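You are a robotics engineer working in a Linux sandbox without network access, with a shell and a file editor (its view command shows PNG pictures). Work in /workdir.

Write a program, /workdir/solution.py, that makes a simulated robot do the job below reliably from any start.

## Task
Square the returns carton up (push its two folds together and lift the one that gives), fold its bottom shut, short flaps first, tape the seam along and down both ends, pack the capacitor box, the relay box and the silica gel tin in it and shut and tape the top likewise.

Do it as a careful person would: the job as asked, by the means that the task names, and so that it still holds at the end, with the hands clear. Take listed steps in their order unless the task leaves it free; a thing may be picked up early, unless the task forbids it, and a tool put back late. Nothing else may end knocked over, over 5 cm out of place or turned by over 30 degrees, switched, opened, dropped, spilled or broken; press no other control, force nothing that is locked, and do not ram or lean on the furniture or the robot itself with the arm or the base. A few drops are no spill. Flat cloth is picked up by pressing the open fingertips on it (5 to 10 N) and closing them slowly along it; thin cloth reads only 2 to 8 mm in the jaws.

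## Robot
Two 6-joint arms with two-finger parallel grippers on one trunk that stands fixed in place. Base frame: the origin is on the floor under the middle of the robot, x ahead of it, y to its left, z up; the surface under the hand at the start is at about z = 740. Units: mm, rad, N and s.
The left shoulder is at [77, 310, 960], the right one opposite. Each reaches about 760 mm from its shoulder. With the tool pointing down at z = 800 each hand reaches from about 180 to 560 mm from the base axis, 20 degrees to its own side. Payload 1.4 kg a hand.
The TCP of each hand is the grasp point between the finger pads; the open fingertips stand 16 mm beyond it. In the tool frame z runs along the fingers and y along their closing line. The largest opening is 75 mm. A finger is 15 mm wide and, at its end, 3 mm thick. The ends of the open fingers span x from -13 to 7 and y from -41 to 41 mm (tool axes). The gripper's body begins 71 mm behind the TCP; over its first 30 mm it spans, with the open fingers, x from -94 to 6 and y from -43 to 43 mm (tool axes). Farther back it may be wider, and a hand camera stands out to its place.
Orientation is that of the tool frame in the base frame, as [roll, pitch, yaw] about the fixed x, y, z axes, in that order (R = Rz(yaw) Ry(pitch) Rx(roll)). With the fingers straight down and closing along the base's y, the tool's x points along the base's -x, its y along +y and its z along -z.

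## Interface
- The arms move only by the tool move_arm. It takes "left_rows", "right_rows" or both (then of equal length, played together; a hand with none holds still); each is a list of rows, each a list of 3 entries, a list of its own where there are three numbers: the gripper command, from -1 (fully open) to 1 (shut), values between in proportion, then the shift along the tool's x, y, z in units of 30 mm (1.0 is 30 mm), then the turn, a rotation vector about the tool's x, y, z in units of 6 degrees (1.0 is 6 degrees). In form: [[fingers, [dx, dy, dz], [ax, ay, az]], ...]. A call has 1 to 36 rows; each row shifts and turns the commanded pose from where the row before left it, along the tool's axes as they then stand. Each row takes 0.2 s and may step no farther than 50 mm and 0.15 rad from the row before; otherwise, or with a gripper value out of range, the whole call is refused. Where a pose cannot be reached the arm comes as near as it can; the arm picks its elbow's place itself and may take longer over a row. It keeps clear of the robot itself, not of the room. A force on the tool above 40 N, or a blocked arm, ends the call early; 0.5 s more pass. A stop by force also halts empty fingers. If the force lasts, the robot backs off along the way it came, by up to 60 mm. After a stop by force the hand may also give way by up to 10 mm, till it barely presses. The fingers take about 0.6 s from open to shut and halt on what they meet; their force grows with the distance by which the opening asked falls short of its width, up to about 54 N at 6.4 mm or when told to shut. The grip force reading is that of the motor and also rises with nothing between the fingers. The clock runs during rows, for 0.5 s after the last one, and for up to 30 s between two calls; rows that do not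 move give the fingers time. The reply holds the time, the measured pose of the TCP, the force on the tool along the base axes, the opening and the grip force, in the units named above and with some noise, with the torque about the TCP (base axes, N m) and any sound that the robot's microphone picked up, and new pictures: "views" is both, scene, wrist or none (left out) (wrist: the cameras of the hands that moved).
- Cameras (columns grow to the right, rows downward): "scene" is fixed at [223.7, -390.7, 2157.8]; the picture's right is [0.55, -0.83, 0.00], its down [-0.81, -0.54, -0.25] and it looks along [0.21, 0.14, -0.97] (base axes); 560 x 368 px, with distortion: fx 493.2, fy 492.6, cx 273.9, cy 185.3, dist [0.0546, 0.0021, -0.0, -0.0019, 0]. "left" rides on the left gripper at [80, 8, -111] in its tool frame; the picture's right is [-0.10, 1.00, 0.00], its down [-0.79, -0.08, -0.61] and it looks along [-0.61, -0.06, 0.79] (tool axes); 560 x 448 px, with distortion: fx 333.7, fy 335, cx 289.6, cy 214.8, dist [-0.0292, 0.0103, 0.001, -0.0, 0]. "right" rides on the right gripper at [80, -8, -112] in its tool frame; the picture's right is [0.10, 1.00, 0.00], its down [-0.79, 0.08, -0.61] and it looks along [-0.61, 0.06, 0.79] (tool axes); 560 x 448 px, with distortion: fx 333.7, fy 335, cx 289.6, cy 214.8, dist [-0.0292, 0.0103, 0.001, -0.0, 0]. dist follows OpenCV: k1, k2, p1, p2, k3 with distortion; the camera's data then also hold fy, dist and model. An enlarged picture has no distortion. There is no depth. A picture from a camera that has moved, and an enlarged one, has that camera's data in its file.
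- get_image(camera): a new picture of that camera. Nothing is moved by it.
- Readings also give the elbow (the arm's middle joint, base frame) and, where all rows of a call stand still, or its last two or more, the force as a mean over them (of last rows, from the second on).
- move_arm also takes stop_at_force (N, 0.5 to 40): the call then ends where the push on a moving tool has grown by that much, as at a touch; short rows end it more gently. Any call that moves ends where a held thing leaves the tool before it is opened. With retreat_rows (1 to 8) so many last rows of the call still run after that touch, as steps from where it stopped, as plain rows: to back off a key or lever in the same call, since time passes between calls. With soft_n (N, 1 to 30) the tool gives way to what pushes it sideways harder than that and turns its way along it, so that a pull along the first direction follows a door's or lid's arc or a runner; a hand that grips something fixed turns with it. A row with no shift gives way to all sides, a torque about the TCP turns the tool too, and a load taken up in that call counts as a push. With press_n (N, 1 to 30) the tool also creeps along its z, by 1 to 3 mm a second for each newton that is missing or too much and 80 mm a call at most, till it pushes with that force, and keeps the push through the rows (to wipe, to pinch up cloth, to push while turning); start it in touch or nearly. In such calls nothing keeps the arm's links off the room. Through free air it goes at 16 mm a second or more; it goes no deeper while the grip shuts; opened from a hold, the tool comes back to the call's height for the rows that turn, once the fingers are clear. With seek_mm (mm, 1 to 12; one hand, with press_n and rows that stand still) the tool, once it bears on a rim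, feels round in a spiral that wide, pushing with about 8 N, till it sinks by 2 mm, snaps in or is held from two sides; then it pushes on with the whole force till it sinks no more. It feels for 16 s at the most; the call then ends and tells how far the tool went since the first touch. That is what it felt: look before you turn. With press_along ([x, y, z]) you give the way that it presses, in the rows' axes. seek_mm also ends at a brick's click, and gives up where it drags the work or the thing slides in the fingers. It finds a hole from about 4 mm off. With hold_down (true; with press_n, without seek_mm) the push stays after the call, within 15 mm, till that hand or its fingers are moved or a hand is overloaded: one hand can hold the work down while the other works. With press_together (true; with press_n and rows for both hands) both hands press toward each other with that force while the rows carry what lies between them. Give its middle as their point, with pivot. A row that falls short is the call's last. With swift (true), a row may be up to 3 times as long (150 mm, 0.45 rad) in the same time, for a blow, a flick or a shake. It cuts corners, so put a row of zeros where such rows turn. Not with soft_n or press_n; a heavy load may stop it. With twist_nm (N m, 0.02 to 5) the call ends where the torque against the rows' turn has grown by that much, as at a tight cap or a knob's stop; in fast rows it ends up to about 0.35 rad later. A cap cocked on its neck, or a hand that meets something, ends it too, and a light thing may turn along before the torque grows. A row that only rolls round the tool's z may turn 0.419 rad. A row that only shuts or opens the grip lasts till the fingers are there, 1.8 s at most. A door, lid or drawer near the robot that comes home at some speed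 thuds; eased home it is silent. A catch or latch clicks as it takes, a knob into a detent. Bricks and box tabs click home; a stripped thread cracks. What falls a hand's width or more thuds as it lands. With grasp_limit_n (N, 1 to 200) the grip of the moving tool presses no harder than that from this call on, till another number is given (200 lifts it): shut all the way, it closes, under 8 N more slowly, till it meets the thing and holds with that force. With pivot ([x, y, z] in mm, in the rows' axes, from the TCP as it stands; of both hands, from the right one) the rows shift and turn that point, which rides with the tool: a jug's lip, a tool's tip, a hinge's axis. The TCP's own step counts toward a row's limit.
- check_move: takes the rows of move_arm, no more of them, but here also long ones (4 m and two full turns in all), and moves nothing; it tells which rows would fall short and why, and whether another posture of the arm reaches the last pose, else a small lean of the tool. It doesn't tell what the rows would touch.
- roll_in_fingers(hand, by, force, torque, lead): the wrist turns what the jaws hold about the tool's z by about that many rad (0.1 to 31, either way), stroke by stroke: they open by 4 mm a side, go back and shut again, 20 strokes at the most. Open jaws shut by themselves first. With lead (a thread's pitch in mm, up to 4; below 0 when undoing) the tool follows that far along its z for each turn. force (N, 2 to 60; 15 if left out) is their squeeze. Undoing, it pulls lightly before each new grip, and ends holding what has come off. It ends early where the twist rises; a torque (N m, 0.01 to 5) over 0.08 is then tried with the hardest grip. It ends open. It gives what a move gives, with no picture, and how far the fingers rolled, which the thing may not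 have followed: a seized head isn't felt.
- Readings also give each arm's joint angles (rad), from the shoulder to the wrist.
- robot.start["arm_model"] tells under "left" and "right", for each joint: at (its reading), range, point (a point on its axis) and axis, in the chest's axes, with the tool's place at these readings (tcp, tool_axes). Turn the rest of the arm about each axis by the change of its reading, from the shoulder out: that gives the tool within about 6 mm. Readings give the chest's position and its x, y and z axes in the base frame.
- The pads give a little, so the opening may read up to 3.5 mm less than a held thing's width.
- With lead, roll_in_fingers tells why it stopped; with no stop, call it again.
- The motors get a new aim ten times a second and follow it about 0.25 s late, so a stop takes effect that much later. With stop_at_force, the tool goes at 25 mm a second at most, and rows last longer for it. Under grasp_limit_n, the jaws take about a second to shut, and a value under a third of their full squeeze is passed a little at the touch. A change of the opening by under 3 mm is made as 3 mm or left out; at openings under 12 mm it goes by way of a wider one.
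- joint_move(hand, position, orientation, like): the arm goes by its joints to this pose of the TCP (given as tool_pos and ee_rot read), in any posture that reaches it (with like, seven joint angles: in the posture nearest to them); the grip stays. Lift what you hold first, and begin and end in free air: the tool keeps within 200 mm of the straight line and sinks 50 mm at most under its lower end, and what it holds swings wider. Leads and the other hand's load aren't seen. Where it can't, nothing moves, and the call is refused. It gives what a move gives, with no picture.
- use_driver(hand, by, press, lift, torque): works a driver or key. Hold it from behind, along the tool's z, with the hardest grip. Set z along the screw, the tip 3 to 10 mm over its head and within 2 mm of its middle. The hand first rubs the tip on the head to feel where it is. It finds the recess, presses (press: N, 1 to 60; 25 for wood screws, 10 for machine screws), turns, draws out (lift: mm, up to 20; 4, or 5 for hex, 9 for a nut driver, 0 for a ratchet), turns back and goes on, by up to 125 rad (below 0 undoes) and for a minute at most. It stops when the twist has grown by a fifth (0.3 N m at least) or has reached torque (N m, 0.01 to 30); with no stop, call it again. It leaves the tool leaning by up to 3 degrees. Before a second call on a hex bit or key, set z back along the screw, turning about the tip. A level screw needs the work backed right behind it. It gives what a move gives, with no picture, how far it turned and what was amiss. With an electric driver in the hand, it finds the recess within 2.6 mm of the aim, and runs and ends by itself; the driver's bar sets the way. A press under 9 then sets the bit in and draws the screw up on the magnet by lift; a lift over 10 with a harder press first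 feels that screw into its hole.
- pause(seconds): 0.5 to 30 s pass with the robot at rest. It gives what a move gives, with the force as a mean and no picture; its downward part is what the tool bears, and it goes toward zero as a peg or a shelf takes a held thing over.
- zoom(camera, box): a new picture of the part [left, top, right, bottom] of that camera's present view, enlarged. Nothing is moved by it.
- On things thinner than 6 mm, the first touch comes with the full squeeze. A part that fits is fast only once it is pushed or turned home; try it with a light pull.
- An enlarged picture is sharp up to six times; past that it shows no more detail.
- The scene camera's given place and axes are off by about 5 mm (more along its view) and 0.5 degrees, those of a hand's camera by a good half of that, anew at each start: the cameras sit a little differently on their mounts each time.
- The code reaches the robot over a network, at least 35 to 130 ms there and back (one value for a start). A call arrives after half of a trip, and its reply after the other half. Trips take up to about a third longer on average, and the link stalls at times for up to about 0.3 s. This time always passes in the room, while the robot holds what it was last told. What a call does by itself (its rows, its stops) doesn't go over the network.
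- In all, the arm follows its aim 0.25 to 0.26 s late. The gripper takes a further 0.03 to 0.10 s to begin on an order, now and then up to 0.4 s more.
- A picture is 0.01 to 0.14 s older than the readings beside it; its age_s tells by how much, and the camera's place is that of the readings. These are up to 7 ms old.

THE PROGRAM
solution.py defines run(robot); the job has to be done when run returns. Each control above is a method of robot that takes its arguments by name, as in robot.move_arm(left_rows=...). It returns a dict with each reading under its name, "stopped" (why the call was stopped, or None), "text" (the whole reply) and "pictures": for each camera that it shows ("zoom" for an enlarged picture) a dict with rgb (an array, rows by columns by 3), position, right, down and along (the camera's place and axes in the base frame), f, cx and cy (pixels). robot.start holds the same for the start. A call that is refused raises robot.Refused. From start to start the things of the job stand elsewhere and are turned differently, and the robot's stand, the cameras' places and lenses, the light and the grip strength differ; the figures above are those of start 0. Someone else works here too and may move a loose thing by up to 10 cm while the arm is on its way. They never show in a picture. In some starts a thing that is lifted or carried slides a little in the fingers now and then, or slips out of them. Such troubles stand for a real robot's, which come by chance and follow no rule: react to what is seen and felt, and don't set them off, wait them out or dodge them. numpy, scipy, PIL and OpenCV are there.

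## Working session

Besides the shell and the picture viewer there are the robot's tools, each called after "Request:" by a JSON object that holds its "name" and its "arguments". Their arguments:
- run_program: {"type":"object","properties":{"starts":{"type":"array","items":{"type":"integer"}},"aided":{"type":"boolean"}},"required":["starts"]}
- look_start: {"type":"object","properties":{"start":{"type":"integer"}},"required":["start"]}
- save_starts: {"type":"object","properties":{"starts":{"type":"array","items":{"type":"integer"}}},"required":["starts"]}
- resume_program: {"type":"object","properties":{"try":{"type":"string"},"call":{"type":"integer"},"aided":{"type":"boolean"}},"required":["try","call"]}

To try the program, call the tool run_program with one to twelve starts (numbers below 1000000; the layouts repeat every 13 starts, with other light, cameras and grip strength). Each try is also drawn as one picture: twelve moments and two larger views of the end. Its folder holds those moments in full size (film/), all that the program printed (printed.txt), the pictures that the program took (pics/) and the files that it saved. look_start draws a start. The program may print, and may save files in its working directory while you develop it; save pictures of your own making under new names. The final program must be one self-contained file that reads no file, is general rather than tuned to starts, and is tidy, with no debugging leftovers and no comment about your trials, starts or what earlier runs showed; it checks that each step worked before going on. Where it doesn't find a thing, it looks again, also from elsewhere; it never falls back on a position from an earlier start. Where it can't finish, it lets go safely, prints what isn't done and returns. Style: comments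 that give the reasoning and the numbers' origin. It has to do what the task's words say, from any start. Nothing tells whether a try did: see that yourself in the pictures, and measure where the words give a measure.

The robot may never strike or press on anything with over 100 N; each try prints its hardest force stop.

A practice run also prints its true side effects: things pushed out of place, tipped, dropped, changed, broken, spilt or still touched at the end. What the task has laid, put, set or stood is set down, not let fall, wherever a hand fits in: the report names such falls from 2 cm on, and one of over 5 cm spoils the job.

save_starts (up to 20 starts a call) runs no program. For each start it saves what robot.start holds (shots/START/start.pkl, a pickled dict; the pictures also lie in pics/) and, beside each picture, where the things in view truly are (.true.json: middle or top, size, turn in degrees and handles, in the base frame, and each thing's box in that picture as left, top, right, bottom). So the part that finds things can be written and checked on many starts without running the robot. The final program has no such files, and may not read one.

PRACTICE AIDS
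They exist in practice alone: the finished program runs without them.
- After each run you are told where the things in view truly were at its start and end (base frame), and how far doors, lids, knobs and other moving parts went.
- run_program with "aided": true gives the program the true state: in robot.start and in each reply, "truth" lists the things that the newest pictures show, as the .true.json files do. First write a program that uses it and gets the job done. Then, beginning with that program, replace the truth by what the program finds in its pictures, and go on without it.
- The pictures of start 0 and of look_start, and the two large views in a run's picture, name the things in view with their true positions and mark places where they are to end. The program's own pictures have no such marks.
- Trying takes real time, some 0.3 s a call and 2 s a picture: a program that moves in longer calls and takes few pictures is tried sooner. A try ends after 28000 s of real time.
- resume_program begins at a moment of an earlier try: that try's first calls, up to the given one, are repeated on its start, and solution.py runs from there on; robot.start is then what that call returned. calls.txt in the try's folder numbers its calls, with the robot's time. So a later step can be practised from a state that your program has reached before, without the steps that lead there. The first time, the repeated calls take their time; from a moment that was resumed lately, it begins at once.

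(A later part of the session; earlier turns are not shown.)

```bash
cd /workdir; cat src/e_eyes.py src/f_job.py
```

```text
class Eyes:
    """Takes pictures and finds the things in them."""

    def __init__(self, arms):
        self.arms = arms
        self.scene = View(arms.robot.start["pictures"]["scene"])
        self.cast = vec(0, 0, 0)
        self.shift = vec(0, 0, 0)  # from where the scene camera sees things to where the hands find them

    def view(self, points=None):
        """The scene camera's picture: all of it, or enlarged round some points."""
        robot = self.arms.robot
        if points is None:
            picture = robot.get_image(camera="scene")["pictures"]["scene"]
        else:
            p = self.scene.pixels(points.reshape(-1, 3) - self.shift)
            low = np.clip(p.min(0), 0, self.scene.size - 50)
            high = np.clip(p.max(0), low + 50, self.scene.size)
            picture = robot.zoom(camera="scene", box=[int(n) for n in (*low, *high)])["pictures"]["zoom"]
        view = View(picture, self.cast)
        view.position += self.shift
        return self.without_arms(view, 8)

    def without_arms(self, view, margin):
        for hand in HANDS:
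            centres, radii = self.arms.balls(hand, inverse(hand, *self.arms.pose(hand))[0])
            view.hidden |= view.drawn([], (centres, radii + margin)) > 0
        return view

    def around(self, centre, radius):
        return self.view(corners(centre, vec(radius, radius, 10), np.eye(3)))

    def about(self, carton, margin, others=()):
        """The carton with a margin round it. Left out are its contents, other things such as
        the gun's roll, and what is too dark to show a colour."""
        view = self.view(carton.outline() + corners(0, vec(margin, margin, 0), np.eye(3))[:, None, None])
        view.hidden |= view.drawn([corners(*b) for b in others]) > view.drawn(carton.outline())
        view.hidden |= (view.tones()[..., 2] < -1.6) & ~board_mask(view)
        if carton.under == SHUT:
            view.hidden |= view.drawn([corners(carton.middle - 15 * Z, vec(105, 70, 18), carton.frame)]) > 0
        return view

    def from_hand(self, hand):
        view = View(self.arms.robot.get_image(camera=hand)["pictures"][hand])
        view.hidden[320:] = True  # the gripper's rail
        return self.without_arms(view, 3)

    def peer(self, hand, target, normal, boxes, distance=150):
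        """A hand's picture of a place on a surface, taken as squarely as the arm allows.
        The place comes to lie in the clear part of the picture, just beyond the fingertips."""
        arms, aim = self.arms, vec(-0.3 * distance, 0, distance)
        R = np.array([down(heading, lean, side) for heading in range(-120, 121, 15)
                      for lean in (-15, 0, 15, 30, 45) for side in (0, -20, 20)])
        p = target - R @ aim
        facing = -(R @ unit(aim - vec(80, 0, -111))) @ normal
        room = arms.room(hand, p, R, boxes, -1, arms.balls(OTHER[hand]))
        effort = np.abs(inverse(hand, p, R)[0] - arms.joints(hand)).max(-1)
        best = np.argmax(np.minimum(3 * room, 60) + 40 * facing - 3 * effort)
        arms.travel({hand: (p[best], R[best])}, boxes, {hand: -1})
        return self.from_hand(hand)

    def sight(self, balls, points):
        """For each point, by how much the scene camera's line of sight to it clears the balls."""
        rays = points - self.scene.position
        rays /= np.linalg.norm(rays, axis=-1, keepdims=True)
        centres = balls[0] - self.scene.position
        aside = np.sqrt(np.maximum((centres ** 2).sum(-1)[..., None] - (centres @ rays.T) ** 2, 0))
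        return (aside - balls[1][:, None]).min(-2)

    def make_way(self, points, boxes, hands=HANDS):
        """Parks those hands that hide any of the points, as near by as will do."""
        arms, goals, points = self.arms, {}, points.reshape(-1, 3)
        for hand in hands:
            if (self.sight(arms.balls(hand), points) < 25).any():
                parks = [(shoulder(hand) + turn(Z, bearing * DEG) @ vec(out, 0, up), down(bearing, lean))
                         for bearing in SIDE[hand] * vec(-15, 0, 20, 40, 60, 75)
                         for out, up, lean in ((260, 40, 0), (330, 90, 25))]
                p, R = stack(parks)
                q = inverse(hand, p, R)[0]
                hides = (self.sight(arms.balls(hand, q), points) < 25).mean(-1)
                cramped = arms.room(hand, p, R, boxes) < 10
                goal = parks[np.argmin(1000 * cramped + 30 * hides + np.abs(q - arms.joints(hand)).max(-1))]
                if np.linalg.norm(goal[0] - arms.command[hand][0]) > 1:
                    goals[hand] = goal
        if goals:
            arms.travel(goals, boxes)

    def line_up(self, place, boxes):
        """The scene camera's given place is off, which shifts things on the table by up to 2 cm.
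        Each hand shows it the fingertips over a clear place, and the difference is kept."""
        arms, errors = self.arms, []
        for hand in HANDS:
            ray = place + 60 * SIDE[hand] * Y - self.scene.position
            spot = self.scene.position + ray * (1 + 45 / ray[2])
            R = np.array([down(heading, lean, side) for heading in range(-90, 91, 30)
                          for lean in (-20, 0, 25, 45) for side in (-52, -38, 38, 52)])
            p = spot - R @ FINGERTIP
            centres, radii = arms.balls(hand, inverse(hand, p, R)[0], 1)
            body = slice(2 * len(FINGER_BALLS), None)
            seen = self.sight((centres[:, body], radii[body]), spot[None])[:, 0]
            best = np.argmax(np.minimum(4 * arms.room(hand, p, R, boxes, 1), seen))
            self.make_way(place + grid(np.arange(-120, 121, 40), np.arange(-160, 161, 40), 0), boxes, [OTHER[hand]])
            arms.travel({hand: (p[best], R[best])}, boxes, {hand: 1})
            errors += fingertip_error(self.around(spot, 100), *arms.pose(hand))
        errors = [error for error in errors if np.linalg.norm(error) < 33]
        if errors:
            self.shift = self.shift + np.mean(errors, 0)
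        return errors

    def carton(self, guesses, others, **steps):
        """The carton that fits best, from guesses at its state, with its misfit and the picture.
        Where it is not near the first guess, it is looked for all over the table."""
        steps = dict(x=6, y=6, yaw=3, **steps)
        view = self.about(guesses[0], 70, others)
        best = *fit_outline(view, board_mask(view), guesses[0], steps), view
        if best[1] > 0.18:
            view = self.view()
            x, y, _ = card_patch(view, guesses[0].middle[2] - TABLE_Z).mean(0)
            fits = [fit_outline(view, board_mask(view), guess.but(x=x, y=y).moved(yaw=yaw), steps)
                    for guess in guesses for yaw in (0, -40, 40)]
            guess = min(fits, key=lambda fit: fit[1])[0]
            view = self.about(guess, 50, others)
            best = min(best, (*fit_outline(view, board_mask(view), guess, steps), view), key=lambda fit: fit[1])
        return best

    def flat(self):
        guess = guess_flat(self.view())
        view = self.about(guess, 30)
        flat, misfit = fit_outline(view, board_mask(view), guess, dict(x=5, y=5, yaw=2))
        return slot_side(view, flat), misfit

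    def off_seam(self, carton, roller):
        """How far to the side of the seam the gun's roller is, by the band of tape that runs
        round it. The carton is found in the same picture, so the camera's own error drops out."""
        view = self.view(np.vstack([*carton.outline(), corners(roller, vec(60, 60, 0), np.eye(3))]))
        carton = fit_outline(view, board_mask(view), carton, dict(x=4, y=4, yaw=2))[0]
        middle = roller - carton.v * ((roller - carton.middle) @ carton.v)
        places = middle + grid(np.arange(-9.0, 4), np.arange(-65.0, 66), 0) @ carton.frame.T
        band = np.convolve(view.sample(colours(view)[1], places).mean(0) - 0.3, np.ones(48), "same")
        DEBUG(view, roller, middle + (band.argmax() - 65.5) * carton.v)
        return band.argmax() - 65.5 if band.max() > 15 else (roller - middle) @ carton.v

    def tail(self, hand, carton, boxes):
        """How long a stretch of tape there is on the end wall next to this hand."""
        end = -SIDE[hand] * carton.u
        middle = carton.at(0, 0, carton.top()) + 124 * end
        view = self.peer(hand, middle - 40 * Z, end, boxes)
        taped = tape_along(view, middle + grid(np.arange(-15.0, 120), np.arange(-60.0, 60), 0) @ [-Z, carton.v, end])
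        DEBUG(view, middle)
        return max((len(list(rows)) for tape, rows in itertools.groupby(taped) if tape), default=0)

    def good(self, view, name, others):
        """A good on the table. The best match in the whole picture is checked in an enlarged one;
        if it fails there, the next best is tried. None if none holds."""
        hidden, size = view.hidden.copy(), Good.SIZES[name]
        view.hidden |= view.drawn([corners(*b) for b in others]) > 0
        guess, found = Good(name, vec(490, 70, TABLE_Z + 6 + size[2]), 0), (None, 0.3)
        for _ in range(3):
            rough = match_rim(view, guess, 330, 2.5, 88)[0]
            found = max(found, match_rim(self.around(rough.top, 85), rough, 20, 1.2), key=lambda match: match[1])
            if found[1] > 0.6:
                break
            view.hidden |= view.drawn([corners(*rough.boxes()[0])]) > 0
        view.hidden = hidden
        return found[0]


# ----------------------------------------------------------------------------- the job
# Places (x, y, yaw) where both hands reach all round the carton, for folding and packing and for
# taping. The best comes first; the others lie ever farther to the right, away from the goods.
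FOLD_SPOTS = np.linspace((450, -190, 5), (420, -265, -1), 16)
TAPE_SPOTS = np.linspace((450, -180, 39), (385, -245, 39), 14)
# The wrist can only hold the gun upright if it has taken it with the camera toward the head,
# and for that the gun has to lie like this.
GUN_READY, TAPING = Gun(430, -530, 50), Grasp(15, 1)


class Bench:
    """What is known about the things on the table, and the ways to look at and shift the carton."""

    def __init__(self, robot):
        self.arms = Arms(robot)
        self.eyes = Eyes(self.arms)
        self.carton = self.table = self.gun = self.gun_home = None
        self.goods = {}  # those still on the table, by name; None for one that has not been found
        self.held = {}  # hand: the thing as it lay when it was picked up, and the hand's hold on it
        self.trial = 0  # how often the present step has failed

    @staticmethod
    def expect(condition, trouble):
        if not condition:
            raise Trouble(trouble)

    def others(self):
        """All that stands on the table besides the carton, as boxes."""
        things = [thing for thing in (self.gun, *self.goods.values()) if thing]
        held = [thing for thing, _ in self.held.values()]
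        return self.table.tall + [b for thing in things if thing not in held for b in thing.boxes()]

    def boxes(self):
        return self.others() + self.carton.boxes()

    def gap(self, points):
        """How far places on the table are from all else that is on it."""
        level = points * vec(1, 1, 0) + (TABLE_Z + 20) * Z
        return np.minimum(self.table.gap(points), box_gaps((level, 0), self.others()))

    def survey(self):
        arms, eyes = self.arms, self.eyes
        unknown = [box((500, 0, TABLE_Z), (600, 1600, 160)), box((850, -100, 880), (400, 800, 280))]
        eyes.make_way(grid(np.arange(260, 720, 50), np.arange(-720, 350, 50)), unknown)
        eyes.cast = colour_cast(eyes.view())
        view = eyes.view()
        self.carton, misfit = eyes.flat()
        if misfit > 0.15:
            raise Trouble("there is no flat carton in sight")
        self.table = Table(view, self.carton)
        for name in ("relay box", "capacitor box", "silica gel tin"):
            self.goods[name] = self.spot_good(view, name)
        eyes.line_up(self.free_spot(Carton(0, 0, 0)).at(0, 0, 0), self.boxes())
        x, y, _ = eyes.shift
        view.position += eyes.shift
        self.carton = self.carton.moved(x=x, y=y)
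        self.goods = {name: good and good.moved(x=x, y=y) for name, good in self.goods.items()}
        self.table = Table(view, self.carton)
        self.find_gun()

    def spot_good(self, view, name):
        floor = box((self.table.near - 200, 0, TABLE_Z + 45), (400, 1600, 2))  # glare on it can pass for a white box
        return self.eyes.good(view, name, self.boxes() + [floor])

    def find_gun(self):
        """The scene camera may not take in the gun's corner of the table, so the right hand looks."""
        spots = [vec(x, y, TABLE_Z) for x, y in ((500, -600), (480, -480), (430, -700), (590, -560), (370, -570))]
        for spot in ([self.gun.centre] if self.gun else []) + spots:
            gun = find_gun(self.eyes.peer("right", spot, Z, self.boxes(), 190))
            if gun:
                self.gun = gun
                return
        raise Trouble("the tape gun is not to be found")

    def look(self, *other_states, **steps):
        """Finds the carton again, with the hands out of the way."""
        self.eyes.make_way(self.carton.outline(), self.boxes())
        carton, misfit, view = self.eyes.carton([self.carton, *other_states], self.others(), **steps)
        if misfit > 0.3:
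            raise Trouble("the carton is not in the shape that it should have")
        self.carton = carton.but(skew=max(carton.skew, 2))
        self.table.update(view, carton)
        return view

    def still_there(self):
        """Whether the carton is where it was, as far as the arms let it be seen."""
        view = self.eyes.about(self.carton, 45, self.others())
        seen, misfit = fit_outline(view, board_mask(view), self.carton, dict(x=6, y=6))
        return np.linalg.norm(seen.middle - self.carton.middle) < 12 and misfit < 0.5

    def placed(self, carton, spots):
        """This carton at each of the spots, and well on the table."""
        return [carton.but(x=max(x, self.table.near + 110), y=y, yaw=yaw) for x, y, yaw in spots]

    def free_spot(self, carton, spots=FOLD_SPOTS, enough=20):
        return max(self.placed(carton, spots), key=lambda carton: min(self.gap(carton.rim()).min(), enough))

    @staticmethod
    def touches(carton):
        """Where fingertips may press the carton to shift it, in its own frame: (place, push,
        orientations of the hand), and the pairs of these that go together."""
        leans = list(itertools.product((0, -22, 22), (0, -25, 25)))
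        if carton.skew < 35:  # anywhere on top of the flat carton, but well apart
            R = np.array([turn(X, a * DEG) @ turn(Y, b * DEG) @ down(heading) for a, b in leans for heading in range(0, 360, 45)])
            touches = [(vec(u, v, 10), -Z, R) for u in range(-160, 161, 80) for v in (-100, 0, 100)]
            return touches, [(i, j) for i, j in itertools.permutations(range(len(touches)), 2)
                             if np.linalg.norm(touches[i][0] - touches[j][0]) > 150]
        touches, half = [], vec(124, 89 if carton.pitch else 52, 0)
        for axis, along, sign in itertools.product((X, Y) if carton.pitch else (X,), (0, -0.4, 0.4, -0.75, 0.75), (-1, 1)):
            inward = sign * axis
            # The fingers slant in toward the wall, so that only a tip touches it.
            slant, lean, heading = vec(*itertools.product((24, 38, 52), (0, -22, 22, -45, 45), range(0, 360, 30))).T
            R = turn(np.cross(inward, Z), slant * DEG) @ turn(inward, lean * DEG) @ down(heading)
            touches.append((half * (along * (X + Y - axis) - inward) + (carton.middle[2] - TABLE_Z + 15) * Z, inward, R))
        return touches, [(i, i ^ 1) for i in range(len(touches))]

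    def shove_grips(self, way, tried):
        """The two touches that take the carton as far along a way as the arms can go, as
        {hand: (place, push, orientation)}, and that part of the way. Places that were tried in
        vain count for less."""
        arms, (touches, pairs) = self.arms, self.touches(way[0])
        stages = [(c, out, self.others() + c.boxes()) for c, out in ((way[0], 22), *((c, 0) for c in way))]

        def reach(hand, where, push, R):
            room, score = np.full(len(R), 16.0), np.zeros(len(R))
            for done, (c, out, boxes) in enumerate(stages):
                on = room > 4
                tool = c.frame @ R[on]
                p = c.at(*(where - out * push)) + 8 * Z - tool @ FINGERTIP
                room[on] = np.minimum(room[on], arms.room(hand, p, tool, boxes, 1))
                score = np.where(room > 4, done + room / 20, score)
            # The flat side of a finger holds better on the board than its narrow edge does.
            pick = np.argmax(score - 0.5 * np.abs(R[:, :, 0] @ push) * (score > 0))
            return score[pick], (where, push, R[pick])

        plans, best = [], {hand: [reach(hand, *touch) for touch in touches] for hand in HANDS}
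        for i, j in pairs:
            (a, left), (b, right) = best["left"][i], best["right"][j]
            vain = sum(np.allclose(left[0], where) for where in tried)
            off_middle = np.linalg.norm((left[0] + right[0])[:2]) / 2
            plans.append((min(a, b) * 0.4 ** vain - off_middle / 400, dict(left=left, right=right), way[:int(min(a, b))]))
        for _, grips, part in sorted(plans, key=lambda plan: -plan[0]):
            if len(part) > 1 and ball_gap(*(
                    arms.balls(h, inverse(h, *stack(tip(h, c.frame @ R, c.at(*where)) for c in part))[0], 1)
                    for h, (where, _, R) in grips.items())).min() > 25:
                return grips, part
        return None, []

    def plan_shove(self, goal, tried):
        """Goes straight for the goal; where that gets nowhere, only slides or only turns."""
        now = self.carton
        for slide, spin in ((1, 1), (1, 0), (0, 1)):
            x, y, yaw = slide * (goal.x - now.x), slide * (goal.y - now.y), spin * wrap(goal.yaw - now.yaw)
            length = np.hypot(x, y) + 4 * abs(yaw)
            way = [now.moved(x=t * x, y=t * y, yaw=t * yaw) for t in np.linspace(0, 1, 2 + int(length / 35))]
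            tightest = min(self.gap(now.rim()).min(), 0) - 8
            grips, way = self.shove_grips([*itertools.takewhile(lambda c: self.gap(c.rim()).min() > tightest, way)], tried)
            if way and length > 8:
                return grips, way
        raise Trouble("the hands cannot get at the carton to shift it")

    def both_bear(self, pushes, least):
        """Whether both hands push in these directions, with so much between them. The joints'
        friction shifts a few newtons from one reading to the other."""
        forces = [-self.arms.force(hand) @ push for hand, push in pushes.items()]
        return MOCK or min(forces) > 1.5 and sum(forces) > least

    def slide(self, grips, way):
        """Takes the carton along a way with two fingertips, which press it with 7.5 N.
        They hold on the board better than the board does on the mat."""
        arms, start = self.arms, way[0]
        flat, extra = start.skew < 35, {hand: 0 * Z for hand in HANDS}

        def poses(c, out=0.0, force=0.0):
            return {h: tip(h, c.frame @ R, c.at(*(where - out * push)) + extra[h], force * c.frame @ push)
                    for h, (where, push, R) in grips.items()}

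        arms.travel(poses(start, 22), self.boxes(), dict(left=1, right=1))
        if not self.still_there():
            return
        for hand in HANDS if flat else ():
            extra[hand] = (arms.land(hand) - start.at(*grips[hand][0])[2]) * Z
        arms.move(poses(start, 0 if flat else 4), poses(start, force=7.5), step=6, settle=3)
        if self.both_bear({h: start.frame @ push for h, (_, push, _) in grips.items()}, 7):
            offsets = {h: arms.point(h) - start.at(*where) for h, (where, _, _) in grips.items()}
            for self.carton in (*way, way[-1]):
                across = self.carton.frame @ unit(grips["left"][0] - grips["right"][0])
                if not arms.move(poses(self.carton, force=7.5), step=10, swing=0.05):
                    break
                # The soft arms trail by a centimetre or two; that is made up for, but not against each other.
                short = {h: self.carton.at(*grips[h][0]) + offsets[h] - arms.point(h) for h in HANDS}
                for hand in HANDS:
                    change = short[hand] + across * (across @ (short[OTHER[hand]] - short[hand])) / 2
                    if flat:  # downward, a millimetre of the command makes about a newton
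                        change[2] = arms.force(hand)[2] - 7.5
                    extra[hand] = np.clip(extra[hand] + 0.6 * change, -30, 30)
            arms.move(poses(self.carton, force=7.5), step=5)
        # The fingertips leave from where they are, so as not to take the carton along.
        for hand, (where, push, _) in grips.items():
            extra[hand] = arms.point(hand) - self.carton.at(*where)
        arms.move(poses(self.carton, 8), poses(self.carton, 28), step=8)

    def shove(self, goal, will_do):
        """Slides the carton toward a goal, in as many goes as it takes until its place will do."""
        tried = []
        while not will_do(self.carton):
            if len(tried) > 5:
                raise Trouble("the carton could not be brought to where the hands can work on it")
            before = self.carton
            grips, way = self.plan_shove(goal, tried)
            self.slide(grips, way)
            self.look()
            if self.carton.off(way[-1]) > 0.6 * before.off(way[-1]):
                tried.append(grips["left"][0])

    def stands_at(self, carton, spots):
        """Whether the carton is at one of the spots, more exactly so after a failure."""
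        return min(map(carton.off, self.placed(carton, spots))) < (20 if self.trial else 28)

    def bring(self, spots):
        self.shove(self.free_spot(self.carton, spots), lambda carton: self.stands_at(carton, spots))
```

```bash
cd /workdir; head -c 29000 src/g_folding.py
```

```text
# Of the far flap, the left hand reaches only the corner: with its fingers along it, over the folded short flap.
FAR_CORNER = FAR, 103, -74, -1


class Folding(Bench):
    """Squares the carton up, folds its flaps and turns it over."""

    def square_up(self):
        if self.carton.skew < 35:
            self.shove(self.opening_spot(), lambda flat: self.opening_room(flat)[0] > 7 and self.rising(self.opened(flat))[0] > 2)
            flat = self.carton
            self.lift_fold(min(24 + 2 * self.trial, 29))
            self.look(flat, skew=8)
        self.expect(self.carton.skew >= 35, "the carton's fold did not give")

    @staticmethod
    def opened(flat):
        x, y, _ = -68 * flat.u - 8 * flat.v
        return flat.moved(x=x, y=y).but(skew=70)

    def opening_room(self, flat):
        """The room for opening the flat carton where it lies, and the left hand's lean and slant."""
        arms, others = self.arms, self.others()
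        landings = np.array([flat.at(u, 0, 0) for u in (-235, -215, 215, 235)])
        bare = min(self.gap(landings).min() - 8, self.gap(flat.rim() - 15 * flat.u).min() + 14)
        if bare < 5 or abs(flat.yaw - 5) > 27:
            return min(bare, 0), None
        right = arms.least_room("right", [tip("right", down(flat.yaw, lean, side), flat.at(u, 0, height)) for u, height, lean, side in (
            (230, 10, 10, -10), (140, 20, 10, -10), (110, 140, 24, -15), (-50, 145, 32, -15))], others, 1)
        ways = list(itertools.product((5, 15, 25, 35), (-33, -42)))
        poses = [stack(tip("left", down(flat.yaw, lean, min(side, slant)), flat.at(u, 0, 8)) for lean, side in ways)
                 for u, slant in ((-245, 0), (-200, 0), (-228, -48))]
        # In an arm that is nearly stretched, the joints' friction reads as a large force and stops the push.
        rooms = np.min([arms.room("left", *pose, others, 1) for pose in poses] + [100 * inverse("left", *poses[1])[1] - 14], 0)
        best = np.argmax(np.minimum(rooms, 16))
        return min(bare, right, rooms[best]), ways[best]

    def opening_spot(self):
        """A place near the work spot where the flat carton can be opened, even if it lies 2 cm off, and then stood up."""
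        spots = []
        for yaw in (2, 12, 20, -8):
            flats = [self.carton.but(x=x, y=y, yaw=yaw) for y in range(-420, -119, 20)
                     for x in np.arange(max(360, self.table.near + 70), 501, 20)]
            rooms = np.float32([min(self.opening_room(flat)[0], 14) for flat in flats]).reshape(16, -1)
            scores = (rooms + cv2.erode(rooms, np.ones((3, 3)))).ravel()
            scores -= [0.03 * np.linalg.norm(self.opened(flat).middle[:2] - FOLD_SPOTS[0, :2]) for flat in flats]
            for i in np.argsort(-scores)[:6]:
                spots.append((scores[i] + min(self.rising(self.opened(flats[i]).moved(x=-12, y=-12))[0], 6), flats[i]))
            score, spot = max(spots, key=lambda spot: spot[0])
            if score > 30:
                break
        return spot

    def lift_fold(self, hardest):
        """The left fingertip stands against the left fold. The right one pushes the other fold toward
        it and lifts. The walls buckle under some 20 N, and that fold swings up on its 170 mm wall."""
        arms, flat, u = self.arms, self.carton, self.carton.u
        ajar = flat.skew > 11  # after a go that was broken off; it then needs no hard push
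        start, pad, push = flat.skew if ajar else 2.0, vec(-3, 5, 6), hardest
        left = flat.at(-141 - 85 * np.cos(start * DEG), 0, 1)
        right = flat.at(310 - 85 * np.cos(start * DEG), 0, 0)  # where that fold would lie if it were flat
        lean, side = self.opening_room(flat)[1]

        def poses(angle, force=None, inward=0.0, out=0.0, up=0.0):
            if force is None:  # the toggle's push falls off quickly as the wall rises
                force = np.interp(angle, (6.5, 9.2, 9.9, 10.5, 12, 15, 20, 30, 45, 75), (13, 16, *push * vec(1, 0.85, 0.7, 0.55, 0.4), 8, 5.5, 3))
            fold = (inward + 170 * (1 - np.cos(angle * DEG))) * -u + (4 + 168 * np.sin(angle * DEG)) * Z
            # The right finger overhangs a little: it then bears on the upper wall, which buckles soonest.
            R = down(flat.yaw, np.interp(angle, (10, 90), (10, 32)), np.interp(angle, (10, 60), (-10, -15)))
            held = down(flat.yaw, lean, np.interp(angle, (60, 105), (side, -48)))
            return {"left": tip("left", held, left - out * u + up * Z, 0.85 * force * u - max(3.5, 0.3 * force) * (up == 0) * Z),
                    "right": place("right", R, pad, right + fold + out * u + up * Z, -force * unit(410 * u + fold))}

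        def swing(angles, step=12):
            """Along its finger the left arm is so stiff that a few millimetres make 30 N, and the tip's
            reading drifts by that much as load and slant change. So its aim follows that reading."""
            finger = arms.pose("left")[1][:, 2]
            left[:] += finger * (finger @ (arms.point("left") - left))
            return arms.move(*[poses(max(angle, start)) for angle in angles], step=step)

        def buckle():
            """How soft the arms are depends on their posture, so the push is raised until it reads right."""
            nonlocal push
            for _ in range(4):
                if not swing((9.9, 9.9), 3):
                    return False
                short = hardest - u @ (arms.force("right") - arms.force("left")) / 2
                if short < 1 or push > 37 or before - span() > 25:
                    break
                push += min(1.2 * short, 5)
            return True

        def span():
            return np.linalg.norm(arms.point("right", pad) - arms.point("left"))

        arms.travel(poses(2, 0, up=22), self.boxes(), dict(left=1, right=1))
        self.expect(self.still_there(), "the carton has been moved")
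        left[2] += arms.land("left") - TABLE_Z
        right[2] += arms.land("right") - TABLE_Z
        # The slanted left finger would dig into the mat if it slid, so the carton is pushed up to it.
        arms.move(poses(start, 0), poses(start, 3, 20), poses(start, 5, 38), poses(start, 5 if ajar else 11, 38), step=5, settle=3)
        gave, before = ajar or self.both_bear(dict(left=u, right=-u), 7.5), span()
        left[:] = arms.point("left")
        right += u * ((arms.point("right", pad) - right) @ u + 170 * (1 - np.cos(start * DEG)))
        # The folds of a carton that has not opened stay as far apart; at 40 degrees they are 23 mm closer.
        gave = (gave and (ajar or swing((6.5, 9.2), 3) and buckle())
                and swing((*np.arange(10.5, 21, 1.5), *range(22, 41, 3))) and (ajar or 11 < before - span() < 45))
        # A crease springs back by a good third of its bend, so the walls are taken well beyond square.
        if (gave or MOCK) and all(swing(range(angle, angle + 13, 3)) for angle in range(46, 107, 15)):
            arms.wait(8)
            for angle in (113, 93):
                swing(range(angle, angle - 20, -4), 10)
            arms.move({"left": arms.shifted("left", -20 * u + 25 * Z), "right": arms.shifted("right", 70 * u + 10 * Z)}, step=10)
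            self.carton = self.opened(flat)
        else:
            # The fingertips draw back level at first, or the left one would lift its fold.
            for out, up in ((20, 2), (25, 40)):
                arms.move({h: (p - (out + 20 * (h == "right")) * SIDE[h] * u + up * Z, R) for h in HANDS for p, R in [arms.pose(h)]}, step=6)

    def take_flaps(self, grips):
        """Pinches flaps of the working end ({hand: arguments of Carton.pinch})."""
        arms = self.arms
        arms.travel({h: self.carton.pinch(*grip, back=60) for h, grip in grips.items()},
                    self.boxes(), dict.fromkeys(grips, -0.5))
        self.expect(self.still_there(), "the carton has been moved")
        self.expect(arms.move({h: self.carton.pinch(*grip) for h, grip in grips.items()}, step=12), "a finger met a flap's edge")
        arms.fingers(dict.fromkeys(grips, 1), 4, grasp_limit_n=45)
        self.mind_flaps(grips)

    def mind_flaps(self, hands):
        self.expect(all(1 < self.arms.width(hand) < 8 for hand in hands), "a flap is not in the jaws")

    def leave_flaps(self, carton, grips):
        self.mind_flaps(grips)
        self.arms.fingers(dict.fromkeys(grips, 0.2))
        self.arms.move({h: carton.pinch(*grip, back=65) for h, grip in grips.items()}, step=15)

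    def pinch_rooms(self, hand, grips, stages):
        """The room for each of some grips on one flap, the least over stages (carton, back)."""
        side = grips[0][0]
        return np.min([self.arms.room(hand, *stack(c.pinch(*grip, back=back) for grip in grips), self.others() + c.boxes(side),
                                      0, pinched=[c.flap_box(side)]) for c, back in stages], 0)

    def twist(self, farthest):
        """Takes the open sleeve by both short flaps and draws them past each other, to bend its creases
        beyond square. On the way it is carried to the work spot, just clear of the table."""
        arms, now = self.arms, self.carton
        square = self.free_spot(now.but(skew=90))
        twisted = self.free_spot(now.but(skew=farthest), FOLD_SPOTS + vec(0, 0, 0.3 * (90 - farthest)), 4)
        there, back = now.way_to(twisted, 6), twisted.way_to(square, 5)
        stages = [(now, 60), *((c, 0) for c in there + back), (square, 65)]
        grips = {}
        # A flap may be bent outward by up to 24 degrees, which eases the wrist, and it still springs back.
        for hand, side in (("left", LEFT), ("right", RIGHT)):
            options = list(itertools.product([side], (0, -25, 25, 45), range(-60, 46, 15), (1, -1), (0, -12, -24)))
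            rooms = self.pinch_rooms(hand, options, stages)
            if rooms.max() < -2:
                self.bring(FOLD_SPOTS)
                raise Trouble("the short flaps were out of reach")
            grips[hand] = options[np.argmax(np.minimum(rooms, 12) - np.abs(options) @ vec(0, 0.03, 0.03, 0, 0.2))]
            print("   grip", grips[hand], rooms.max())

        def poses(carton, up=5.0):
            return {h: (p + up * Z, R) for h in HANDS for p, R in [carton.pinch(*grips[h])]}

        self.take_flaps(grips)
        arms.move(*map(poses, there), step=12, swing=0.07)
        arms.wait(1 if farthest == 90 else 15)
        arms.move(*map(poses, back), poses(square, 0), step=12, swing=0.07)
        self.carton = square
        self.leave_flaps(square, grips)
        self.look(now, skew=8)

    def true_up(self):
        """The creases spring back by some 35 degrees. A sleeve that is left askew by over 15 degrees
        collapses when its flaps are pushed. A shove would shear it, so it is also shifted by its flaps."""
        askew = 90 - self.carton.skew
        if abs(askew) > 7 + 2 * self.trial:
            self.twist(90 + np.sign(askew) * (38 + 3 * self.trial) + askew / 4)
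        elif not self.stands_at(self.carton, FOLD_SPOTS):
            self.twist(90)
        self.expect(abs(self.carton.skew - 90) < 7 + 2 * self.trial, "the carton does not stay square")

    def rising(self, lying):
        """Plans how a lying sleeve is stood up by the upper flap of its near end: gives the room, the hand,
        its grip and the way. The far lower edge slides in until the weight is over it, and is then the pivot."""
        upright = self.free_spot(lying.but(pitch=90, skew=max(lying.skew, 70)))
        edge = lying.but(pitch=45).outline()[..., 2].argmin()
        start, end = (c.outline().reshape(-1, 3)[edge] for c in (lying, upright))
        way = []
        for pitch in (0, 12, 24, 36, 48, 58, 68, 78, 87):
            t = min(pitch / 58, 1)
            c = lying.moved(pitch=pitch, yaw=t * (upright.yaw - lying.yaw), skew=t * (upright.skew - lying.skew))
            x, y, _ = start + t * (end - start) - c.outline().reshape(-1, 3)[edge]
            # The flap bends a little on the way, which spares the wrist a third of the turn.
            way.append(c.moved(x=x, y=y).bent(FAR, np.interp(pitch, (0, 12, 75, 87), (-15, -5, 7, 19))))
        grips = list(itertools.product([FAR], range(-75, 76, 25), range(-60, 61, 15), (1, -1)))
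        rooms = np.array([np.minimum(self.pinch_rooms(hand, [(*grip, -15) for grip in grips], [(lying, 60), (lying, 0)]),
                                     self.pinch_rooms(hand, grips, [(c, 0) for c in way[2::2]] + [(way[-1], 65)])) for hand in HANDS])
        # Held in the middle and straight on, the carton is least inclined to twist. After a failure, other grips get a chance.
        worth = np.minimum(2 * rooms, 11 + rooms / 2).clip(max=22) - np.abs(grips) @ vec(0, 0.07, 0.08, 0)
        hand, grip = np.unravel_index(np.argmax(worth + 2 * self.trial * self.arms.random.random(worth.shape)), worth.shape)
        return rooms[hand, grip], HANDS[hand], grips[grip], way

    def stand_up(self):
        lying = self.carton
        if lying.pitch > 45:
            return
        room, hand, grip, way = self.rising(lying)
        print("   grip", hand, grip, room)
        self.eyes.make_way(np.array([c.outline() for c in way]), self.boxes(), [OTHER[hand]])
        self.take_flaps({hand: (*grip, -15)})
        # Carried a little high, the lower edge slides without catching on the mat.
        poses = [c.pinch(*grip) for c in (*way[1:], way[-1])]
        self.arms.move(*[{hand: (p + up * Z, R)} for (p, R), up in zip(poses, (3, 8, 12, 12, 12, 12, 10, 6, 0))], step=15)
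        self.carton = way[-1].but(pitch=90, flaps=OPEN)
        self.leave_flaps(way[-1], {hand: grip})
        self.look(lying, skew=8)
        self.expect(self.carton.pitch > 45, "the carton did not stand up")

    def place_for_folding(self):
        if self.carton.under == OPEN and not any(self.carton.flaps[1::2]):
            self.true_up()
        else:
            self.bring(FOLD_SPOTS)

    def fingertip_on(self, hand, carton, side, alongs, stages):
        """Chooses how a fingertip pushes a flap, 62 mm from its hinge and preferably at the first of some
        places along it. Gives the poses for that: by the flap's angle, the tip's distance outside it, its
        lift and its force."""
        def pose(stance, angle, off, up=0.0, force=0.0):
            heading, lean, tilt, along = stance
            hinge, half, out, normal = carton.flap(side, angle)
            return tip(hand, down(carton.yaw - SIDE[hand] * (90 + heading), lean, tilt),
                       hinge + 62 * out - off * normal + np.multiply.outer(along, unit(half)) + up * Z, force * normal if force else None)

        options = vec(*itertools.product(range(-60, 31, 15), range(15, 79, 9), range(-35, 38, 9), alongs))
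        rooms = np.min([self.arms.room(hand, *pose(options.T, *stage), self.others() + carton.bent(side, stage[0]).boxes(), 1,
                                       self.arms.balls(OTHER[hand])) for stage in stages], 0)
        best = np.argmax(np.minimum(rooms, 12) - np.abs(options - vec(0, 33, -8, alongs[0])) @ vec(0.08, 0.04, 0.1, 0.1))
        print("   grip", hand, side, options[best], rooms[best])
        return functools.partial(pose, options[best])

    def flare(self):
        """Standing the carton up leaves the far flap leaning in, and a few degrees of that block the short
        flaps. The right hand holds the near flap, and the left fingertip pushes the far one out."""
        arms, carton = self.arms, self.carton
        grips = list(itertools.product([NEAR], (0, 25, 50), range(-45, 46, 15), (1, -1), (0, -8)))
        rooms = self.pinch_rooms("right", grips, [(carton, 60), (carton, 0)])
        grip = grips[np.argmax(np.minimum(rooms, 15) - np.abs(grips) @ vec(0, 0.02, 0.03, 0, 0.3))]
        self.eyes.make_way(carton.outline(), self.boxes(), ["left"])
        self.take_flaps({"right": grip})
        p, R = carton.pinch(*grip)
        pose = self.fingertip_on("left", carton, FAR, (40, 55, 25), ((0, -38, 48), (0, -38), (0, -13), (-26, -13)))

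        def poses(angle, off, up=0.0, force=0.0):
            return {"left": pose(angle, off, up, -force), "right": place("right", R, 0 * Z, p, -force * carton.v - 2 * Z)}

        arms.travel({"left": pose(0, -38, 48)}, self.boxes(), {"left": 1})
        self.expect(arms.move(poses(0, -38), poses(0, -3), poses(-13, -3, 0, 4), poses(-26, -3, 0, 6), step=8, settle=8), "a finger met a flap's edge")
        arms.move(poses(-5, -3), poses(0, -38), poses(0, -38, 48), step=12)
        self.leave_flaps(carton, {"right": grip})
        self.carton = carton.bent(FAR, -2)
        self.look(skew=5)

    def fold_short_flaps(self):
        """Both hands push the short flaps in beyond square, so that they stay nearly shut. Between two
        points the open sleeve would shear and collapse, so the jaws are open, with both tips on the flap."""
        if self.carton.flaps == OPEN:
            self.place_for_folding()
            self.flare()
        self.place_for_folding()
        arms, carton = self.arms, self.carton
        # Over the goods there is room for 115 degrees: the flap's edge then comes down to 64 mm.
        farthest = 115 if carton.under == SHUT else 127

        @functools.cache
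        def state(angle):
            return carton.but(skew=np.interp(angle, (0, 25), (carton.skew, 90))).bent(LEFT, angle).bent(RIGHT, angle)

        def pose(hand, stance, angle, off=3.0):
            lean, first, last = stance  # turned about the flap's normal, the hand keeps both tips on it
            hinge, _, out, normal = state(angle).flap(LEFT if hand == "left" else RIGHT)
            R = turn(normal, (first + (last - first) * angle / farthest) * DEG) @ down(carton.yaw + state(angle).skew - 90 * (1 + SIDE[hand]), lean)
            return tip(hand, R, hinge + 63 * out - off * normal)

        def stance(hand):
            options = vec(*itertools.product(range(20, 57, 6), range(-24, 25, 6), range(-24, 25, 8)))
            boxes = self.others() + state(farthest).boxes() + [box(carton.at(200 * SIDE[hand], 0, 300), (400, 600, 600), carton.frame)]
            rooms = np.min([arms.room(hand, *pose(hand, options.T, *stage), boxes, -1) for stage in ((0, 40), (0,), (30,), (60,), (90,), (farthest,))], 0)
            return options[np.argmax(np.minimum(rooms, 10) - np.abs(options - vec(32, 0, 0)) @ vec(0.05, 0.1, 0.05))]

        stances = {hand: stance(hand) for hand in HANDS}

        def poses(*stage):
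            return {hand: pose(hand, stances[hand], *stage) for hand in HANDS}

        print("   grip", stances, [round(arms.least_room(h, [poses(a)[h] for a in range(0, farthest + 1, 5)], self.others() + state(farthest).boxes(), -1)) for h in HANDS])
        arms.travel(poses(0, 40), self.boxes(), dict(left=-1, right=-1))
        self.expect(self.still_there(), "the carton has been moved")
        for a in (0,10,20,30,45,60): arms.move(poses(a), step=7)
        self.expect(arms.move(*map(poses, np.linspace(60, farthest, 8)), step=7), "a short flap is blocked")
        arms.wait(20)
        arms.move(*map(poses, np.linspace(farthest, 65, 5)), poses(65, 30), step=12)
        self.carton = state(75)
        view = self.look(skew=5)
        for side in (LEFT, RIGHT):
            self.carton = self.carton.bent(side, 75 * is_folded(view, self.carton, side))
        self.expect(all(self.carton.flaps[1::2]), "a short flap stands open")

    def bend_far_flap(self, grip):
        """The left hand takes the far flap by its corner and bends it in, as far as the lower jaw has
        room. The right one holds the short flaps down meanwhile, or their edges would block it."""
        arms, carton = self.arms, self.carton

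        def bend(*angles):
            way = [{"left": carton.bent(FAR, max(angle, carton.flaps[FAR])).pinch(*grip)} for angle in angles]
            self.expect(arms.move(*way, step=12), "the far flap is blocked")

        def back_of_fingers(heading, height):
            # Leaning by 39 degrees, the fingers' sloping backs lie level across both flaps.
            R = down(carton.yaw + heading, 39, 0, 180)
            return place("right", R, vec(-53, 0, -25), carton.at(0, -38, carton.top() - 6 + height))

        self.take_flaps({"left": grip})
        swept = [carton.bent(FAR, angle).flap_box(FAR) for angle in (0, 16, 32, 48)]
        heading = arms.easiest("right", range(92, 50, -6), lambda o: [back_of_fingers(o, up) for up in (48, -12)],
                               self.others() + swept, 1, 15)
        arms.travel({"right": back_of_fingers(heading, 48)}, self.boxes(), {"right": 1})
        arms.move({"right": back_of_fingers(heading, -12)}, step=7)
        bend(*range(0, 49, 8))
        arms.move({"right": back_of_fingers(heading, 45)}, step=10)
        bend(55, 62)
        self.carton = carton.bent(LEFT, 85).bent(RIGHT, 85).bent(FAR, 27)  # as they rest once let go

    def press_flap(self, hand, side, held):
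        """A fingertip pushes a long flap in along its arc and stays, pressing it flat."""
        arms, start = self.arms, held.flaps[side] - 4
        pose = self.fingertip_on(hand, held, side, [45 if hand == "right" else 96], ((start, 24), (start, 13), (60, 13), (90, 13), (90, 13, 65)))
        arms.travel({hand: pose(start, 24)}, self.others() + held.boxes(), {hand: 1})
        way = [pose(angle, 3, force=2) for angle in np.linspace(start, 84, 9)] + [pose(90, 3, force=8)]
        free = arms.move(*[{hand: pose} for pose in way], step=7, settle=2)
        self.expect(free and (MOCK or abs(arms.point(hand)[2] - TABLE_Z - held.top()) < 20), "a long flap does not go flat")
        self.carton = self.carton.bent(side, 52)

    def fold_long_flaps(self):
        """The light carton would slide away from a push on one flap, so one hand always holds it:
        first by the far flap, then by pressing on the near one."""
        self.bring(FOLD_SPOTS)
        arms, grip = self.arms, FAR_CORNER
        if self.carton.flaps[NEAR] > 0:
            self.press_flap("right", NEAR, self.carton)
        else:
            self.bend_far_flap(grip)
            self.press_flap("right", NEAR, self.carton.bent(FAR, 62))
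            self.leave_flaps(self.carton.bent(FAR, 62), {"left": grip})
        self.press_flap("left", FAR, self.carton.bent(NEAR, 90))
        arms.wait(12)
        arms.move({h: arms.shifted(h, 80 * Z) for h in HANDS}, step=10)
        self.carton = self.carton.bent(LEFT, 88).bent(RIGHT, 88)
        self.look(skew=3)

    def tip_over(self):
        """Lifts the carton between two fingertips, which press its end walls toward the open end.
        Its weight swings that end toward the robot and up. Upside down, it is taken off the middle
        of those walls, so as to fall the right way; it then hangs some 30 degrees short of upright.
        It is set on its lowest edge and rolled down flat."""
        arms, before = self.arms, self.carton
        after = self.free_spot(before.but(pitch=90))
        aside = 18 if before.pitch < 0 else 4
        start, end = (c.middle + c.axes @ vec(aside / np.tan(c.skew * DEG), aside, 34) for c in (before, after))
        end, edge = end - 6 * Z, after.at(0, -89, -6)
        rolling = [edge + turn(after.u, back * DEG) @ (end - edge) for back in np.linspace(14 + 1.8 * aside, 0, 5)]
        clear = 12 + np.linalg.norm((before.outline() - start) @ np.c_[before.v, Z], axis=-1).max()
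        first, last = (vec(x, y, TABLE_Z + clear) for x, y, _ in (start, rolling[0]))
        way = [*((first + t * (last - first), t) for t in np.linspace(0, 1, 5)), *((where, 1) for where in rolling)]
        stages = [(start, 0, 24), (start, 0, 0), *((where, t, 0) for where, t in way[::2]), (end, 1, 0), (end, 1, 28)]

        def frame(t):
            return turn(Z, t * (after.yaw - before.yaw) * DEG) @ before.frame

        def pose(hand, stance, where, t, out, force=0.0):
            heading, slant, by, at_last = stance
            R = frame(t) @ turn(X, (at_last + (1 - t) * by) * DEG) @ turn(Y, -SIDE[hand] * slant * DEG) @ down(90 + heading)
            inward = SIDE[hand] * frame(t)[:, 0]
            return tip(hand, R, where - (124 + out) * inward, force * inward if force else None)

        def room(hand, options, where, t, out):
            boxes = self.others() + (before.boxes() if where is start else [box(where, (248, 400, 400), frame(t))])
            return arms.room(hand, *pose(hand, options.T, where, t, out), boxes, 1)

        # The flat side of a finger holds best on the board, and the more the wrists turn along, the less the tips have to slip.
        options = vec(*itertools.product(range(0, 360, 20), (26, 38, 50), (0, 30, 60, 90), range(-30, 46, 15)))
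        headings, slants, turns, _ = options.T
        worth = 0.05 * (np.minimum(turns, 60 - before.pitch) - np.abs(wrap(headings, 180))) - 0.02 * slants
        stances = {h: options[np.argmax(np.min([room(h, options, *stage) for stage in stages], 0).clip(max=12) + worth)] for h in HANDS}
        print("   grip", stances, [min(room(h, stances[h][None], *stage)[0] for stage in stages).round() for h in HANDS])

        def poses(*stage):
            return {h: pose(h, stances[h], *stage) for h in HANDS}

        arms.travel(poses(*stages[0]), self.boxes(), dict(left=1, right=1))
        self.expect(self.still_there(), "the carton has been moved")
        arms.move(poses(start, 0, 4), poses(start, 0, 0, 8), step=6, settle=3)
        self.expect(self.both_bear(dict(left=before.u, right=-before.u), 7), "the fingertips missed the carton")
        arms.move(*[poses(*stage, 0, 8) for stage in way[:5]], step=10, swing=0.07, settle=3)
        arms.move(*[poses(*stage, 0, 8) for stage in way[5:]], step=8, settle=2)
        arms.move(poses(end, 1, 10), poses(*stages[-1]), step=5)
        self.carton = after

    def turn_over(self):
        if self.carton.flaps == SHUT:
            self.carton = self.carton.but(pitch=-90, flaps=OPEN, under=SHUT)
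        for _ in range(4):
            pitch = pitch_of(self.look(), self.carton)
            if pitch != self.carton.pitch:
                self.carton = self.carton.but(pitch=pitch)
                self.look()
            if pitch == 90:
                return
            self.bring(FOLD_SPOTS)
            self.tip_over()
        raise Trouble("the carton did not turn over")
```

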